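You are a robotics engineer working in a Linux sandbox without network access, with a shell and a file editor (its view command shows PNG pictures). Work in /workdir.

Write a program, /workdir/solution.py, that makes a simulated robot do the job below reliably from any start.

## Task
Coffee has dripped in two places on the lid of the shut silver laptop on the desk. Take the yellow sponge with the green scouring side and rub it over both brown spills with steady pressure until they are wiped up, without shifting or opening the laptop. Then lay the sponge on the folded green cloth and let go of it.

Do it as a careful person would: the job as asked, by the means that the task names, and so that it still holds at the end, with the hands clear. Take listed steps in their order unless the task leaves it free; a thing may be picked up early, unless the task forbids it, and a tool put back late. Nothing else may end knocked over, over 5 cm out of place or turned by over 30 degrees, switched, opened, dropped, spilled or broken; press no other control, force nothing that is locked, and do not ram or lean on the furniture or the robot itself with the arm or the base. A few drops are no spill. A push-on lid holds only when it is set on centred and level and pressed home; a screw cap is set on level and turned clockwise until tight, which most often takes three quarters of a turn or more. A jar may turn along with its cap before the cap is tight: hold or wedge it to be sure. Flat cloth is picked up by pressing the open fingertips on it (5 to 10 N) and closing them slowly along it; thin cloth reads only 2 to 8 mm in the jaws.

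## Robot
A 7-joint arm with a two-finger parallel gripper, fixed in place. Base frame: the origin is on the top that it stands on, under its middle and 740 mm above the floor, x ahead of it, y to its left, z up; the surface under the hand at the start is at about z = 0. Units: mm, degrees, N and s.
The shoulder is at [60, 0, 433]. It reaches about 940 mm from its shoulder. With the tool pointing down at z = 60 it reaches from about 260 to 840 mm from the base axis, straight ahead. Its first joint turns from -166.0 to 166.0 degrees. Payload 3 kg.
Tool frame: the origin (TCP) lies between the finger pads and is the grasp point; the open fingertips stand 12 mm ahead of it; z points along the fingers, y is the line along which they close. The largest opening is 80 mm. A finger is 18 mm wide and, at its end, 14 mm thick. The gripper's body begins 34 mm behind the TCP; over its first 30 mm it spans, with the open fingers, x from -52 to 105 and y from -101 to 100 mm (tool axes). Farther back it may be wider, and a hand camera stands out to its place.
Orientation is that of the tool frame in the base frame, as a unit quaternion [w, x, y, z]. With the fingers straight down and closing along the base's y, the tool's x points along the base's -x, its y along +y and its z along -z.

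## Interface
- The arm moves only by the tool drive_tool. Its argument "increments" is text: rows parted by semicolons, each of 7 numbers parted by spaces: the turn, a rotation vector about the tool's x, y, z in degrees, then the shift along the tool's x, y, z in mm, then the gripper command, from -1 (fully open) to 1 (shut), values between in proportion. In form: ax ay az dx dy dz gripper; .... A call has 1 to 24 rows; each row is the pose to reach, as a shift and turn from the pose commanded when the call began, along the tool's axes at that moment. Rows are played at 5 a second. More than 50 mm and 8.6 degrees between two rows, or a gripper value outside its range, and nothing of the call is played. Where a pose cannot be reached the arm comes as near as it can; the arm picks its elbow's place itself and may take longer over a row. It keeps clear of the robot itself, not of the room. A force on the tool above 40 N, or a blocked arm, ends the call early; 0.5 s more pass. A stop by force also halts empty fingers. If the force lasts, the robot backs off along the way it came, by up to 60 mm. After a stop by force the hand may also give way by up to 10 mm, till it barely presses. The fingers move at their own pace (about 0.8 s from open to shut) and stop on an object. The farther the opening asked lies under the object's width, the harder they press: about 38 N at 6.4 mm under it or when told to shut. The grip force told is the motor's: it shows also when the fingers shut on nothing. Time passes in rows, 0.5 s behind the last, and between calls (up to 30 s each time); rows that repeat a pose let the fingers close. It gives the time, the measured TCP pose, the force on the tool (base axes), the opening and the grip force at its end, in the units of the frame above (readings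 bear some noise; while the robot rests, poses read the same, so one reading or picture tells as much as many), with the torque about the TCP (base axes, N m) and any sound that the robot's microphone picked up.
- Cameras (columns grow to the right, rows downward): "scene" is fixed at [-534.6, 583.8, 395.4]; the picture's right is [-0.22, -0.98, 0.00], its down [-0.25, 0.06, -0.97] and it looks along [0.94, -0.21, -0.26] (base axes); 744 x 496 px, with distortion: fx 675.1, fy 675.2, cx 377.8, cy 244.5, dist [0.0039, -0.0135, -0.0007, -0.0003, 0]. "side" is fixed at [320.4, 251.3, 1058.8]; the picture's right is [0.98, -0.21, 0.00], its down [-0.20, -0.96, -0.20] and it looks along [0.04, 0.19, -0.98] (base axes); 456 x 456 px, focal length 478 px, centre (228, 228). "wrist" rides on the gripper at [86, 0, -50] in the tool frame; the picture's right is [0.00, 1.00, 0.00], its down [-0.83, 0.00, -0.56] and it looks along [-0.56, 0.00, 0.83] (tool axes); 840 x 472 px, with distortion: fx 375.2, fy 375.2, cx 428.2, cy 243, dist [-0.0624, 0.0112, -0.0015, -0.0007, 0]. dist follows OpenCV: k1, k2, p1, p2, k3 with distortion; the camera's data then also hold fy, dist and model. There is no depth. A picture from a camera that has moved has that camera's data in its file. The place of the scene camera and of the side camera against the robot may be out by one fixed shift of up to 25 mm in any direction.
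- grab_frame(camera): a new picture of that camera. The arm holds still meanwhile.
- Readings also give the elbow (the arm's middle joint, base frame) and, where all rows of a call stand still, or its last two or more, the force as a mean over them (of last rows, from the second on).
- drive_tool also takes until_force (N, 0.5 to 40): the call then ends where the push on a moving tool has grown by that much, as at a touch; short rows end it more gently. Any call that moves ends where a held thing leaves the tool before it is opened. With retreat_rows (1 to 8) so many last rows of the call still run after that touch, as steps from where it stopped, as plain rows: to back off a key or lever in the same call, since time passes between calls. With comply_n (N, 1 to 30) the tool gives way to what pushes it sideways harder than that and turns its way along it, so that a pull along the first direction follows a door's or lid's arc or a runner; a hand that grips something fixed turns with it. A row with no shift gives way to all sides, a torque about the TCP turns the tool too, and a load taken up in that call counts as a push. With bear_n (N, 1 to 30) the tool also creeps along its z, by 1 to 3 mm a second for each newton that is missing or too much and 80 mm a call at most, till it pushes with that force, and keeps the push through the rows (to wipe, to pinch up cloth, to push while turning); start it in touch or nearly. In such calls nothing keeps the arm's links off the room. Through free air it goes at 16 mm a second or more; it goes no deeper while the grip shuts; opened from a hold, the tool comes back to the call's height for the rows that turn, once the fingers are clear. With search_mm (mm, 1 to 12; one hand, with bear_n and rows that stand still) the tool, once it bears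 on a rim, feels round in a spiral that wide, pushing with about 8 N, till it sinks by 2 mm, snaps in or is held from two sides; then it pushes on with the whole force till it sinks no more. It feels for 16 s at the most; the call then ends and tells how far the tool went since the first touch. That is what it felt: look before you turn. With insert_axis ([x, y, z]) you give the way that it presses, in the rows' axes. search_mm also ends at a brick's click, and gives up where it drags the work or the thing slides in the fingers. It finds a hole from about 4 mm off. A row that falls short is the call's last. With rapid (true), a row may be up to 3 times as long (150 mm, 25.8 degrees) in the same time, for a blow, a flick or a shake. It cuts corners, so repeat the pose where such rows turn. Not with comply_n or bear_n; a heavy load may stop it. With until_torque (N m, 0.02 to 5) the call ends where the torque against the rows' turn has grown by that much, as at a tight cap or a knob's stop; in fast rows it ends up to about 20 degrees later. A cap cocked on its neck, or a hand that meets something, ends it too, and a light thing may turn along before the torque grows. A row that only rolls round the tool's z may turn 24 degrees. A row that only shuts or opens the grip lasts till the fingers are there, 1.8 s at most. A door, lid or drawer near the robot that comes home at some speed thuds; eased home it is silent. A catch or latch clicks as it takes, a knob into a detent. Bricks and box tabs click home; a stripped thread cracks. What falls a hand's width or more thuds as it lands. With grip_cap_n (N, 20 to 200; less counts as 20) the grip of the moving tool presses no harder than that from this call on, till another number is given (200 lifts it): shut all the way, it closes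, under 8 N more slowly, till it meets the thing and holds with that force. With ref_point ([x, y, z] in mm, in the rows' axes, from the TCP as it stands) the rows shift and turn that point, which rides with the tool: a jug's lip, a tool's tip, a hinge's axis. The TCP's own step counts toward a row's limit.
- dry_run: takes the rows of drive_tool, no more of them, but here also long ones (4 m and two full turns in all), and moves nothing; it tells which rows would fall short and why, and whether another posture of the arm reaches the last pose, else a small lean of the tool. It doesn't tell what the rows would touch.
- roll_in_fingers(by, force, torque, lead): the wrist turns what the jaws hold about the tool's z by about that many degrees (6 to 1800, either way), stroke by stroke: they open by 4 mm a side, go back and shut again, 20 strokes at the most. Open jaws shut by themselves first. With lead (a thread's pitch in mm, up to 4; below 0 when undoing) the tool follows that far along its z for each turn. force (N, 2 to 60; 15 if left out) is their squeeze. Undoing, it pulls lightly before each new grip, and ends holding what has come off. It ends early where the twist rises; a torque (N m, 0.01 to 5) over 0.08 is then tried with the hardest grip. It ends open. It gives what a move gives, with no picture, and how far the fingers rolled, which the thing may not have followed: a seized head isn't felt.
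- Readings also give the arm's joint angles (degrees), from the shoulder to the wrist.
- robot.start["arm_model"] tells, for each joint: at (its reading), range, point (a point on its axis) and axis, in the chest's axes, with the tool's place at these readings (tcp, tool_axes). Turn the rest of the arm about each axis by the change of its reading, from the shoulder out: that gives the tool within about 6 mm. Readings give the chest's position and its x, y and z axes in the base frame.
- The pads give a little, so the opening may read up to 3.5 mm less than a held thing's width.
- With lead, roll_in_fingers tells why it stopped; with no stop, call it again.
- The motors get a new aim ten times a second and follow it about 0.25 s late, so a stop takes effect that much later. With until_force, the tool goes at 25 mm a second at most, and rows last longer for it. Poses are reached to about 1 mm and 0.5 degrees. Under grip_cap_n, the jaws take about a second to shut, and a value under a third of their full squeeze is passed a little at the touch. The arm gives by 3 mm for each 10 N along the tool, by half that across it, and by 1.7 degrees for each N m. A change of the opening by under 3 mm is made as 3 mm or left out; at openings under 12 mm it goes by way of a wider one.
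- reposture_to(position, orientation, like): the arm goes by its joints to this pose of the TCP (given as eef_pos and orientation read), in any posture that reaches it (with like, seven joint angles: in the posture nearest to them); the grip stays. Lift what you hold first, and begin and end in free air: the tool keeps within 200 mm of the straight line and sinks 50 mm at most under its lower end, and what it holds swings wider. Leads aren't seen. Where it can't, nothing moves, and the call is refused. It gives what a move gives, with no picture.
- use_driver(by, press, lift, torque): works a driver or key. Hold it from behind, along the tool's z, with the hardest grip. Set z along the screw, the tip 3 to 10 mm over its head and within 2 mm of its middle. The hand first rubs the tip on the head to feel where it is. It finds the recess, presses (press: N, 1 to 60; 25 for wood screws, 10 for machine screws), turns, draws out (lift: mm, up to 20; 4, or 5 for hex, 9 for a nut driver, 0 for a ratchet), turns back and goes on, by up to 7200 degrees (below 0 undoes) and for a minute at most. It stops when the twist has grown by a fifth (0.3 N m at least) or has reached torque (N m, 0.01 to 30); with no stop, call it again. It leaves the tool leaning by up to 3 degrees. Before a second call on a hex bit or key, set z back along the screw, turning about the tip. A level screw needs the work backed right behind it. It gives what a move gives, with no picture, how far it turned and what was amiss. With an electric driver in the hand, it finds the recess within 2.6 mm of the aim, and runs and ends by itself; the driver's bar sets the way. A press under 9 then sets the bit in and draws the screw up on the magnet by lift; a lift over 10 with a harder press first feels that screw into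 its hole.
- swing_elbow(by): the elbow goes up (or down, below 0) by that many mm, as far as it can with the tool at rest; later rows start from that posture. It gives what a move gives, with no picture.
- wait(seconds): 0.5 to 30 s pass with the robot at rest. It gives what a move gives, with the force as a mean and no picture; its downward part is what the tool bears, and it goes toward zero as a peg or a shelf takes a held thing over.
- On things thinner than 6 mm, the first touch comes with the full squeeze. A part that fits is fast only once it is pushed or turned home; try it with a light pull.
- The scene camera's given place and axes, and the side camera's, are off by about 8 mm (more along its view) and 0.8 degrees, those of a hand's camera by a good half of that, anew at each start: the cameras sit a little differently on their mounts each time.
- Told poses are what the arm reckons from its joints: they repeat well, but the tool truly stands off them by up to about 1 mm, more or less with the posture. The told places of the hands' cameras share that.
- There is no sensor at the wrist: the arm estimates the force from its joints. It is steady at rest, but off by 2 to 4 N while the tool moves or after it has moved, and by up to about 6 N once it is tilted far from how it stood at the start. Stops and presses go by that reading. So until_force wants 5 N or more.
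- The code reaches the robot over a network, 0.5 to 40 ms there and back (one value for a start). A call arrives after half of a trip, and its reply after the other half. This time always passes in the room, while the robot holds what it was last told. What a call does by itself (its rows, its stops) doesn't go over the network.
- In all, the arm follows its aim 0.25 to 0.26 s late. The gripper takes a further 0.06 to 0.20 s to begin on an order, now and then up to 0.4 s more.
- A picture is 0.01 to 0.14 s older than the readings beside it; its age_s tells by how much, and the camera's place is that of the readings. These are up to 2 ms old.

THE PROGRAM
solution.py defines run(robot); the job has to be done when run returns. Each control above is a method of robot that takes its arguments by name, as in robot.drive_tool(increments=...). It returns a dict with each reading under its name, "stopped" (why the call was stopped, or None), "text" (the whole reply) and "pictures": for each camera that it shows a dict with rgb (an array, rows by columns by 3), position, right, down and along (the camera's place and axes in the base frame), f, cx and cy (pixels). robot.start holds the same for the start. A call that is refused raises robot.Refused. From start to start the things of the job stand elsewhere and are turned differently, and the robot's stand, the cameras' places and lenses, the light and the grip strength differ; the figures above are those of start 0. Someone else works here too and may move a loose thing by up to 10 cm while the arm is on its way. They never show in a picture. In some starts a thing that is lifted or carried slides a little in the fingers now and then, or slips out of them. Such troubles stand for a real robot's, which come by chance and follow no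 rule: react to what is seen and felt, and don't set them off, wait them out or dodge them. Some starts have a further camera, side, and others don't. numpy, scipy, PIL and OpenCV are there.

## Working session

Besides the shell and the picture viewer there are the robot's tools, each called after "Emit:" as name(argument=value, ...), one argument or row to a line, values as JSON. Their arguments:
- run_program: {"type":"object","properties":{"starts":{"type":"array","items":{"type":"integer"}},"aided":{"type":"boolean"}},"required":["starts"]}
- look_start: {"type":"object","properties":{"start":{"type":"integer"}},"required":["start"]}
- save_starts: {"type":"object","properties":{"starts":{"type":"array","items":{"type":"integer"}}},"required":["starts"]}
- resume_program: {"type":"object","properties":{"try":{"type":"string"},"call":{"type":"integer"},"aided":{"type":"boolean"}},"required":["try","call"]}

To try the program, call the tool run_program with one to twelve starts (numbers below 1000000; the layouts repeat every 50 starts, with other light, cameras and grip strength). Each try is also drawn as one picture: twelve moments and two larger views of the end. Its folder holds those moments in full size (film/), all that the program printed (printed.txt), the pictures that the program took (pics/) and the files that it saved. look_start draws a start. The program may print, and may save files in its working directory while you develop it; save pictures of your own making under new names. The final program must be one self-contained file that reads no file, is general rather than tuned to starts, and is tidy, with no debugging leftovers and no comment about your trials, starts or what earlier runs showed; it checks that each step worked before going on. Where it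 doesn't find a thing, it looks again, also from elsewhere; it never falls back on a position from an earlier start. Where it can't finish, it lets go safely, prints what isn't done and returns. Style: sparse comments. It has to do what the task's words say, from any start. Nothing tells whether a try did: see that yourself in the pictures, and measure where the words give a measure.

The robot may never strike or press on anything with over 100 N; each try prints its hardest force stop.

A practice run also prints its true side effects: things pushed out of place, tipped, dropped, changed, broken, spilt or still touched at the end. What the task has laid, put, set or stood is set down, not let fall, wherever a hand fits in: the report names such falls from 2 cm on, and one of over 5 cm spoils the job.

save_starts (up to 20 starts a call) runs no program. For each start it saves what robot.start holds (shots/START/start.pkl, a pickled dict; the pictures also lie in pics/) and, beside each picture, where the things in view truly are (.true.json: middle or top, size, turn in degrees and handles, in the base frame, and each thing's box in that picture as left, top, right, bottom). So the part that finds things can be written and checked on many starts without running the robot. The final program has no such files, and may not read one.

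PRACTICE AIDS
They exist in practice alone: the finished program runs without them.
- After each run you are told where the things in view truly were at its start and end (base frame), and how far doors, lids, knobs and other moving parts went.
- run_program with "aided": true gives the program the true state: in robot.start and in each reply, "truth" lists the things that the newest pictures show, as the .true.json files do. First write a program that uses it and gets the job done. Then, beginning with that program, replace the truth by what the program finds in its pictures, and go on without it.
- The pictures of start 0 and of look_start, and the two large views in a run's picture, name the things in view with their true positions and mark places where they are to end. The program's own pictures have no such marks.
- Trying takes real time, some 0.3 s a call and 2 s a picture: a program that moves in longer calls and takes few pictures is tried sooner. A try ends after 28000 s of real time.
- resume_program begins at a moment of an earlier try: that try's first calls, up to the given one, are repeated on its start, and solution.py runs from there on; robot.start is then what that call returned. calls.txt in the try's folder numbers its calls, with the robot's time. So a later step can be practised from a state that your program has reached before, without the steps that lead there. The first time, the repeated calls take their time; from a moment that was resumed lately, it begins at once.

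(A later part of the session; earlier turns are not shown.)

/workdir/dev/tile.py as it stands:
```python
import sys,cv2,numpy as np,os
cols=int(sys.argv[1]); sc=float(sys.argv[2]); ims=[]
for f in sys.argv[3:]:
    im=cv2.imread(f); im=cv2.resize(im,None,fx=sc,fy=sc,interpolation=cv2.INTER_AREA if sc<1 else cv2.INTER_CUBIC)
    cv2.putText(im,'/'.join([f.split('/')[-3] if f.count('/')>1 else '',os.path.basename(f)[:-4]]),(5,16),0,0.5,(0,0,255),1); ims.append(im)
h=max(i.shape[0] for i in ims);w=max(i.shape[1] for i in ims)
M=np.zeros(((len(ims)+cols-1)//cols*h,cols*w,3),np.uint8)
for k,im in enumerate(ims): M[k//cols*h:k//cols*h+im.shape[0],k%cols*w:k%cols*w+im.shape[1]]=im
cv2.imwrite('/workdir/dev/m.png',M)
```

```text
   sponge [135.0, 310.0, 16.0] [[153.0, 361.0, 3.0], [81.0, 308.0, 17.0], [117.0, 260.0, 3.0], [189.0, 314.0, 3.0]] 32.0
  t=4.1 [307.3, 246.6, 170.1] F [-0.3, 3.1, 2.3] M [-0.22, 0.01, -0.02] w 79.9 0.0 q [36.4, 5.4, 7.7, 164.2, -2.8, 10.8, 28.2] None
   sponge [135.0, 310.0, 16.0] [[153.0, 361.0, 3.0], [81.0, 308.0, 17.0], [117.0, 260.0, 3.0], [189.0, 314.0, 3.0]] 32.0
  t=6.8 [320.2, 203.9, 240.4] F [-0.6, -0.6, -0.1] M [0.07, -0.01, -0.27] w 79.9 0.0 q [36.7, -14.0, 1.7, 168.8, 0.8, 25.1, -45.7] None
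   sponge [135.0, 310.0, 16.0] [[153.0, 361.0, 3.0], [81.0, 308.0, 17.0], [117.0, 260.0, 3.0], [189.0, 314.0, 3.0]] 32.0
  t=9.2 [342.0, 239.4, 169.7] F [1.6, 0.6, 1.2] M [-0.1, 0.22, 0.0] w 79.9 0.2 q [39.2, 7.4, 0.9, 160.7, -1.3, 12.0, -97.1] None
   sponge [135.0, 310.0, 16.0] [[153.0, 361.0, 3.0], [81.0, 308.0, 17.0], [117.0, 260.0, 3.0], [189.0, 314.0, 3.0]] 32.0
  t=12.9 [135.1, 310.4, 159.7] F [0.5, -1.0, 0.6] M [0.24, 0.12, -0.04] w 79.9 0.0 q [80.3, 5.1, -3.3, 168.9, 1.8, 6.4, 38.7] None
   sponge [135.0, 310.0, 16.0] [[153.0, 361.0, 3.0], [81.0, 308.0, 17.0], [117.0, 260.0, 3.0], [189.0, 314.0, 3.0]] 32.0
  t=14.3 [135.2, 310.5, 75.3] F [0.3, 1.6, -0.1] M [-0.15, 0.03, -0.02] w 79.9 0.0 q [74.6, 27.9, 4.3, 162.8, 10.7, -11.3, 31.8] None
   sponge [135.0, 310.0, 16.0] [[153.0, 361.0, 3.0], [81.0, 308.0, 17.0], [117.0, 260.0, 3.0], [189.0, 314.0, 3.0]] 32.0

start 14: the program ran to its end; ended at 14 s after 12 calls; force stops 0; side effects: sponge was laid on the spill, not wiped over it; picture: runs/007_start14/film.png
truly, at the start (base frame, mm): sponge middle [265.0, 424.0, 16.0]; folded cleaning cloth middle [559.0, 655.0, 10.0], turned 151.0 degrees
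truly, at the end (base frame, mm): sponge middle [265.0, 424.0, 16.0]; folded cleaning cloth middle [559.0, 655.0, 10.0], turned 151.0 degrees; laptop lid middle [383.0, 268.0, 24.0], turned to -0.0 degrees (shut 0.0, open 125.0); laptop middle [383.0, 267.0, 8.0], turned -135.0 degrees; computer mouse middle [197.0, 103.0, 17.0], turned -53.0 degrees
truly, parts that move: laptop lid turns from 0 (shut) to 125 (open) degrees: -0 at the start, -0 to -0 on the way, -0 at the end; desk window left crank turns from 0 (shut) to 1440 (open) degrees: 0 at the start, 0 to 0 on the way, 0 at the end
  t=3.0 [282.1, 244.2, 320.1] F [-0.8, 0.8, -0.9] M [-0.03, -0.07, 0.0] w 80.0 0.0 q [82.7, -35.5, -39.4, 164.2, -29.4, 48.8, 21.7] None
   sponge [265.0, 424.0, 16.0] [[298.0, 466.0, 3.0], [213.0, 438.0, 3.0], [232.0, 381.0, 3.0], [317.0, 409.0, 17.0]] 32.0
  t=4.7 [343.4, 281.7, 170.2] F [-0.3, 1.2, 0.5] M [-0.25, -0.04, 0.09] w 80.0 0.1 q [89.5, 14.1, -37.9, 154.2, 31.4, 16.6, 3.3] None
   sponge [265.0, 424.0, 16.0] [[298.0, 466.0, 3.0], [213.0, 438.0, 3.0], [232.0, 381.0, 3.0], [317.0, 409.0, 17.0]] 32.0
  t=7.5 [355.4, 238.9, 239.9] F [-0.8, 0.6, -0.3] M [0.02, -0.03, 0.14] w 80.0 0.1 q [82.9, -8.4, -46.9, 159.8, -13.5, 26.3, -35.2] None
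   sponge [265.0, 424.0, 16.0] [[298.0, 466.0, 3.0], [213.0, 438.0, 3.0], [232.0, 381.0, 3.0], [317.0, 409.0, 17.0]] 32.0
  t=9.8 [376.6, 274.5, 169.2] F [-0.4, 0.4, 0.1] M [0.02, -0.09, 0.15] w 80.0 0.0 q [78.1, 15.4, -32.0, 150.6, 26.0, 18.7, -116.3] None
   sponge [265.0, 424.0, 16.0] [[298.0, 466.0, 3.0], [213.0, 438.0, 3.0], [232.0, 381.0, 3.0], [317.0, 409.0, 17.0]] 32.0
  t=12.3 [265.1, 424.2, 160.4] F [-0.1, 0.6, 0.3] M [-0.03, -0.1, 0.02] w 80.0 0.1 q [83.5, 20.2, -16.5, 141.9, 16.3, 19.1, -145.6] None
   sponge [265.0, 424.0, 16.0] [[298.0, 466.0, 3.0], [213.0, 438.0, 3.0], [232.0, 381.0, 3.0], [317.0, 409.0, 17.0]] 32.0
  t=13.7 [265.0, 423.6, 74.9] F [-0.2, 1.3, 0.9] M [-0.08, -0.11, 0.23] w 80.0 0.1 q [75.3, 34.4, -6.7, 136.8, 24.2, 9.6, -152.2] None
   sponge [265.0, 424.0, 16.0] [[298.0, 466.0, 3.0], [213.0, 438.0, 3.0], [232.0, 381.0, 3.0], [317.0, 409.0, 17.0]] 32.0

start 16: the program ran to its end; ended at 13 s after 12 calls; force stops 0; side effects: sponge was laid on the spill, not wiped over it; picture: runs/007_start16/film.png
truly, at the start (base frame, mm): sponge middle [402.0, 84.0, 16.0]; folded cleaning cloth middle [750.0, 33.0, 10.0], turned -4.0 degrees
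truly, at the end (base frame, mm): sponge middle [402.0, 84.0, 16.0]; folded cleaning cloth middle [750.0, 33.0, 10.0], turned -4.0 degrees; laptop lid middle [460.0, -131.0, 24.0], turned to -0.0 degrees (shut 0.0, open 125.0); laptop middle [460.0, -132.0, 8.0], turned 180.0 degrees; computer mouse middle [212.0, -117.0, 17.0], turned -98.0 degrees
truly, parts that move: laptop lid turns from 0 (shut) to 125 (open) degrees: -0 at the start, -0 to -0 on the way, -0 at the end; desk window left crank turns from 0 (shut) to 1440 (open) degrees: 0 at the start, 0 to 0 on the way, 0 at the end
  t=2.6 [389.3, -13.2, 319.8] F [0.3, 1.9, 0.6] M [-0.3, 0.01, -0.02] w 79.9 0.0 q [14.5, -30.4, -19.1, 165.3, -13.6, 44.7, 9.6] None
   sponge [402.0, 84.0, 16.0] [[456.0, 86.0, 29.0], [421.0, 134.0, 3.0], [348.0, 82.0, 3.0], [383.0, 33.0, 3.0]] 32.0
  t=4.5 [445.6, -89.2, 169.9] F [-0.5, -0.5, 0.4] M [-0.04, -0.07, 0.08] w 79.9 0.1 q [10.9, 10.8, -20.5, 155.9, 15.0, 14.3, 15.9] None
   sponge [402.0, 84.0, 16.0] [[456.0, 86.0, 29.0], [421.0, 134.0, 3.0], [348.0, 82.0, 3.0], [383.0, 33.0, 3.0]] 32.0
  t=7.3 [414.8, -123.6, 239.9] F [1.2, 0.7, -1.3] M [-0.26, 0.01, -0.1] w 79.9 0.0 q [4.7, -7.3, -25.5, 160.8, -6.6, 25.6, -40.5] None
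   sponge [402.0, 84.0, 16.0] [[456.0, 86.0, 29.0], [421.0, 134.0, 3.0], [348.0, 82.0, 3.0], [383.0, 33.0, 3.0]] 32.0
  t=9.7 [456.2, -122.0, 170.1] F [0.9, 2.3, 0.9] M [-0.39, -0.11, 0.1] w 79.9 0.0 q [2.5, 12.4, -16.9, 152.5, 11.9, 16.1, -106.2] None
   sponge [402.0, 84.0, 16.0] [[456.0, 86.0, 29.0], [421.0, 134.0, 3.0], [348.0, 82.0, 3.0], [383.0, 33.0, 3.0]] 32.0
  t=11.9 [402.0, 83.8, 160.3] F [0.3, -0.4, -0.6] M [-0.08, -0.04, 0.03] w 79.9 0.0 q [36.9, 8.6, -18.4, 163.1, 18.5, 8.9, -35.1] None
   sponge [402.0, 84.0, 16.0] [[456.0, 86.0, 29.0], [421.0, 134.0, 3.0], [348.0, 82.0, 3.0], [383.0, 33.0, 3.0]] 32.0
  t=13.2 [402.0, 83.5, 75.4] F [1.7, 0.6, 0.2] M [-0.12, 0.04, 0.08] w 79.9 0.1 q [15.6, 28.6, 5.6, 156.0, 33.2, -5.3, -48.1] None
   sponge [402.0, 84.0, 16.0] [[456.0, 86.0, 29.0], [421.0, 134.0, 3.0], [348.0, 82.0, 3.0], [383.0, 33.0, 3.0]] 32.0

start 18: the program ran to its end; ended at 13 s after 12 calls; force stops 0; side effects: sponge was laid on the spill, not wiped over it; picture: runs/007_start18/film.png
truly, at the start (base frame, mm): sponge middle [351.0, 501.0, 16.0]; folded cleaning cloth middle [479.0, 618.0, 10.0], turned 144.0 degrees; laptop lid middle [382.0, 268.0, 24.0], turned to -0.0 degrees (shut 0.0, open 125.0); laptop middle [383.0, 267.0, 8.0], turned -135.0 degrees; computer mouse middle [197.0, 103.0, 17.0], turned -53.0 degrees; desk window left crank middle [635.0, 23.0, 365.0], turned to 0.0 degrees (shut 0.0, open 1440.0); pencil middle [398.0, -49.0, 82.0], turned -90.0 degrees; ballpoint pen middle [381.0, -58.0, 78.0], turned -30.0 degrees; ballpoint pen middle [416.0, -56.0, 78.0], turned -150.0 degrees; ballpoint pen middle [383.0, -78.0, 78.0], turned 30.0 degrees; ballpoint pen middle [418.0, -76.0,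 78.0], turned 150.0 degrees; pencil middle [401.0, -85.0, 82.0], turned 90.0 degrees
truly, at the end (base frame, mm): sponge middle [351.0, 501.0, 16.0]; folded cleaning cloth middle [479.0, 618.0, 10.0], turned 144.0 degrees; laptop lid middle [382.0, 268.0, 24.0], turned to -0.0 degrees (shut 0.0, open 125.0); laptop middle [383.0, 267.0, 8.0], turned -135.0 degrees; document envelope middle [752.0, 478.0, 35.0], turned -135.0 degrees; magazine middle [755.0, 469.0, 97.0], turned -133.0 degrees; diary middle [757.0, 481.0, 88.0], turned -135.0 degrees; report middle [756.0, 478.0, 16.0], turned -133.0 degrees; document envelope middle [753.0, 483.0, 155.0], turned -136.0 degrees; report middle [762.0, 478.0, 41.0], turned -133.0 degrees; cash book middle [761.0, 480.0, 26.0], turned -135.0 degrees; time book middle [761.0, 474.0, 135.0], turned -133.0 degrees; report middle [768.0, 476.0, 77.0], turned -136.0 degrees; stuffed envelope middle [763.0, 489.0, 161.0], turned -132.0 degrees; report middle [770.0, 481.0, 145.0], turned -133.0 degrees; agenda middle [756.0, 470.0, 207.0], turned -134.0 degrees
truly, parts that move: laptop lid turns from 0 (shut) to 125 (open) degrees: -0 at the start, -0 to -0 on the way, -0 at the end; desk window left crank turns from 0 (shut) to 1440 (open) degrees: 0 at the start, 0 to 0 on the way, 0 at the end
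  t=2.4 [268.0, 255.7, 320.2] F [-0.3, -0.1, 1.9] M [0.04, -0.01, -0.03] w 80.1 0.2 q [53.4, -29.3, -2.8, 165.8, -2.2, 43.4, 1.7] None
   sponge [351.0, 501.0, 16.0] [[405.0, 508.0, 3.0], [325.0, 548.0, 3.0], [298.0, 495.0, 3.0], [378.0, 455.0, 17.0]] 32.0
  t=4.1 [342.9, 281.9, 169.0] F [-0.9, -0.2, 1.0] M [0.02, -0.11, 0.02] w 80.1 0.1 q [47.1, 10.5, -1.9, 155.3, 2.1, 14.6, 24.4] None
   sponge [351.0, 501.0, 16.0] [[405.0, 508.0, 3.0], [325.0, 548.0, 3.0], [298.0, 495.0, 3.0], [378.0, 455.0, 17.0]] 32.0
  t=6.8 [355.1, 238.6, 240.8] F [0.7, 0.3, 1.8] M [-0.02, 0.04, -0.17] w 80.1 0.2 q [39.8, -6.2, -0.8, 160.2, -0.2, 25.8, -44.4] None
   sponge [351.0, 501.0, 16.0] [[405.0, 508.0, 3.0], [325.0, 548.0, 3.0], [298.0, 495.0, 3.0], [378.0, 455.0, 17.0]] 32.0
  t=9.1 [377.0, 274.6, 169.2] F [-0.9, 0.9, 1.9] M [-0.02, -0.16, -0.11] w 80.1 0.0 q [42.0, 12.4, -0.9, 152.0, 0.5, 15.5, -98.0] None
   sponge [351.0, 501.0, 16.0] [[405.0, 508.0, 3.0], [325.0, 548.0, 3.0], [298.0, 495.0, 3.0], [378.0, 455.0, 17.0]] 32.0
  t=11.2 [350.5, 501.1, 159.9] F [0.6, -0.1, 1.8] M [0.06, 0.05, 0.01] w 80.1 0.0 q [54.9, 30.9, 4.8, 120.1, -4.4, 29.4, -90.8] None
   sponge [351.0, 501.0, 16.0] [[405.0, 508.0, 3.0], [325.0, 548.0, 3.0], [298.0, 495.0, 3.0], [378.0, 455.0, 17.0]] 32.0
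  t=12.6 [351.0, 500.8, 75.3] F [0.6, 0.8, 0.7] M [-0.07, 0.09, 0.03] w 80.1 0.1 q [55.6, 42.7, 3.6, 115.9, -6.9, 21.7, -88.8] None
   sponge [351.0, 501.0, 16.0] [[405.0, 508.0, 3.0], [325.0, 548.0, 3.0], [298.0, 495.0, 3.0], [378.0, 455.0, 17.0]] 32.0

start 22: the program ran to its end; ended at 15 s after 12 calls; force stops 0; side effects: sponge was laid on the spill, not wiped over it; picture: runs/007_start22/film.png
truly, at the start (base frame, mm): sponge middle [214.0, 337.0, 16.0]; folded cleaning cloth middle [526.0, 593.0, 10.0], turned -89.0 degrees
truly, at the end (base frame, mm): sponge middle [214.0, 337.0, 16.0]; folded cleaning cloth middle [526.0, 593.0, 10.0], turned -89.0 degrees; laptop lid middle [418.0, 233.0, 24.0], turned to -0.0 degrees (shut 0.0, open 125.0); laptop middle [419.0, 232.0, 8.0], turned -135.0 degrees; computer mouse middle [233.0, 67.0, 17.0], turned -53.0 degrees
truly, parts that move: laptop lid turns from 0 (shut) to 125 (open) degrees: -0 at the start, -0 to -0 on the way, -0 at the end; desk window left crank turns from 0 (shut) to 1440 (open) degrees: 0 at the start, 0 to 0 on the way, 0 at the end
  t=2.6 [285.0, 240.0, 320.1] F [-0.7, -2.8, -0.2] M [0.16, -0.06, -0.18] w 79.9 0.0 q [53.0, -29.5, -7.1, 165.8, -4.8, 43.7, 3.6] None
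   sponge [214.0, 337.0, 16.0] [[238.0, 386.0, 3.0], [160.0, 341.0, 29.0], [190.0, 289.0, 3.0], [268.0, 334.0, 3.0]] 32.0
  t=4.5 [379.2, 249.0, 169.6] F [-0.7, -0.7, -0.9] M [0.15, -0.07, -0.09] w 79.9 0.1 q [46.8, 11.0, -7.6, 154.5, 4.9, 14.6, 22.6] None
   sponge [214.0, 337.0, 16.0] [[238.0, 386.0, 3.0], [160.0, 341.0, 29.0], [190.0, 289.0, 3.0], [268.0, 334.0, 3.0]] 32.0
  t=7.2 [386.3, 204.2, 239.7] F [0.5, -1.9, -0.4] M [0.15, -0.06, -0.14] w 79.9 0.1 q [38.5, -5.2, -6.7, 159.1, -0.6, 26.1, -44.5] None
   sponge [214.0, 337.0, 16.0] [[238.0, 386.0, 3.0], [160.0, 341.0, 29.0], [190.0, 289.0, 3.0], [268.0, 334.0, 3.0]] 32.0
  t=9.6 [411.1, 238.1, 170.5] F [0.1, -1.6, 0.7] M [0.18, -0.02, -0.1] w 79.9 0.0 q [35.3, 12.7, -1.0, 151.2, 0.6, 16.2, -98.1] None
   sponge [214.0, 337.0, 16.0] [[238.0, 386.0, 3.0], [160.0, 341.0, 29.0], [190.0, 289.0, 3.0], [268.0, 334.0, 3.0]] 32.0
  t=13.3 [213.6, 336.7, 159.8] F [0.4, -2.4, -0.3] M [0.15, -0.13, -0.13] w 79.9 0.0 q [81.3, 10.1, -12.8, 160.1, 12.0, 10.4, 26.9] None
   sponge [214.0, 337.0, 16.0] [[238.0, 386.0, 3.0], [160.0, 341.0, 29.0], [190.0, 289.0, 3.0], [268.0, 334.0, 3.0]] 32.0
  t=14.6 [213.9, 337.6, 74.6] F [-0.4, -2.6, 0.1] M [0.17, -0.12, -0.02] w 79.9 0.0 q [68.6, 29.1, 2.3, 153.7, 24.4, -2.8, 16.2] None
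   sponge [214.0, 337.0, 16.0] [[238.0, 386.0, 3.0], [160.0, 341.0, 29.0], [190.0, 289.0, 3.0], [268.0, 334.0, 3.0]] 32.0

start 36: the program ran to its end; ended at 13 s after 12 calls; force stops 0; side effects: sponge was laid on the spill, not wiped over it; picture: runs/007_start36/film.png
truly, at the start (base frame, mm): sponge middle [396.0, 82.0, 16.0]; folded cleaning cloth middle [921.0, 40.0, 10.0], turned -2.0 degrees; laptop lid middle [460.0, -131.0, 24.0], turned to -0.0 degrees (shut 0.0, open 125.0); laptop middle [460.0, -132.0, 8.0], turned 180.0 degrees; computer mouse middle [212.0, -117.0, 17.0], turned -98.0 degrees; pencil middle [247.0, -366.0, 82.0], turned -135.0 degrees; desk window left crank middle [465.0, -482.0, 365.0], turned to 0.0 degrees (shut 0.0, open 1440.0); ballpoint pen middle [255.0, -384.0, 78.0], turned 165.0 degrees; ballpoint pen middle [228.0, -361.0, 78.0], turned -75.0 degrees; ballpoint pen middle [241.0, -399.0, 78.0], turned 105.0 degrees; ballpoint pen middle [215.0, -376.0, 78.0], turned -15.0 degrees; pencil middle [223.0, -394.0, 82.0], turned 45.0 degrees; agenda middle [867.0, -252.0, 207.0], turned -179.0 degrees; document envelope middle [871.0, -244.0, 222.0], turned -179.0 degrees; pen mug middle [218.0, -380.0, 52.0], turned -90.0 degrees; magazine middle [872.0, -254.0, 215.0], turned -179.0 degrees
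truly, at the end (base frame, mm): sponge middle [396.0, 82.0, 16.0]; folded cleaning cloth middle [921.0, 40.0, 10.0], turned -2.0 degrees; laptop lid middle [460.0, -131.0, 24.0], turned to -0.0 degrees (shut 0.0, open 125.0); laptop middle [460.0, -132.0, 8.0], turned 180.0 degrees; computer mouse middle [212.0, -117.0, 17.0], turned -98.0 degrees
truly, parts that move: laptop lid turns from 0 (shut) to 125 (open) degrees: -0 at the start, -0 to -0 on the way, -0 at the end; desk window left crank turns from 0 (shut) to 1440 (open) degrees: 0 at the start, 0 to 0 on the way, 0 at the end
  t=1.8 [389.3, -13.0, 319.8] F [-0.4, 1.0, -0.3] M [-0.02, -0.22, -0.08] w 80.0 0.0 q [-7.2, -29.3, 5.7, 165.8, 3.9, 43.5, -2.9] None
   sponge [396.0, 82.0, 16.0] [[426.0, 37.0, 3.0], [426.0, 127.0, 17.0], [366.0, 127.0, 3.0], [366.0, 37.0, 3.0]] 32.0
  t=3.7 [445.0, -89.6, 169.5] F [0.7, 0.8, 0.3] M [-0.28, 0.16, 0.11] w 80.0 0.0 q [-17.3, 10.0, 3.5, 156.2, -3.0, 13.9, 28.4] None
   sponge [396.0, 82.0, 16.0] [[426.0, 37.0, 3.0], [426.0, 127.0, 17.0], [366.0, 127.0, 3.0], [366.0, 37.0, 3.0]] 32.0
  t=6.5 [414.5, -123.5, 240.0] F [0.5, 1.0, 0.8] M [-0.22, 0.19, 0.02] w 80.0 0.1 q [-23.0, -6.7, 4.0, 160.8, 2.0, 25.8, -46.0] None
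   sponge [396.0, 82.0, 16.0] [[426.0, 37.0, 3.0], [426.0, 127.0, 17.0], [366.0, 127.0, 3.0], [366.0, 37.0, 3.0]] 32.0
  t=8.9 [456.9, -121.5, 170.6] F [0.6, 0.0, 2.4] M [-0.18, -0.02, 0.3] w 80.0 0.1 q [-23.3, 11.8, 5.3, 152.8, -4.9, 15.3, -94.3] None
   sponge [396.0, 82.0, 16.0] [[426.0, 37.0, 3.0], [426.0, 127.0, 17.0], [366.0, 127.0, 3.0], [366.0, 37.0, 3.0]] 32.0
  t=11.1 [395.6, 81.6, 160.1] F [0.7, 0.1, 0.0] M [-0.3, 0.05, -0.15] w 80.0 0.1 q [-1.8, 7.6, 12.4, 164.3, -11.5, 8.6, -68.0] None
   sponge [396.0, 82.0, 16.0] [[426.0, 37.0, 3.0], [426.0, 127.0, 17.0], [366.0, 127.0, 3.0], [366.0, 37.0, 3.0]] 32.0
  t=12.5 [396.2, 81.9, 74.8] F [-0.2, 0.8, 0.3] M [-0.45, 0.0, 0.07] w 80.0 0.0 q [13.9, 28.4, -5.3, 157.8, -22.4, -6.6, -58.4] None
   sponge [396.0, 82.0, 16.0] [[426.0, 37.0, 3.0], [426.0, 127.0, 17.0], [366.0, 127.0, 3.0], [366.0, 37.0, 3.0]] 32.0
```

```bash
cd /workdir; ls runs/007_start1/pics | tr '\n' ' '; python3 dev/tile.py 4 0.58 $(for s in 1 11 14 36; do ls runs/007_start$s/pics/*wrist.png | sed -n '2p;3p;5p;6p'; done)
```

```text
000_scene.json 000_scene.png 000_side.json 000_side.png 000_wrist.json 000_wrist.png 002_wrist.json 002_wrist.png 004_wrist.json 004_wrist.png 007_wrist.json 007_wrist.png 009_wrist.json 009_wrist.png 012_wrist.json 012_wrist.png 014_wrist.json 014_wrist.png 
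```

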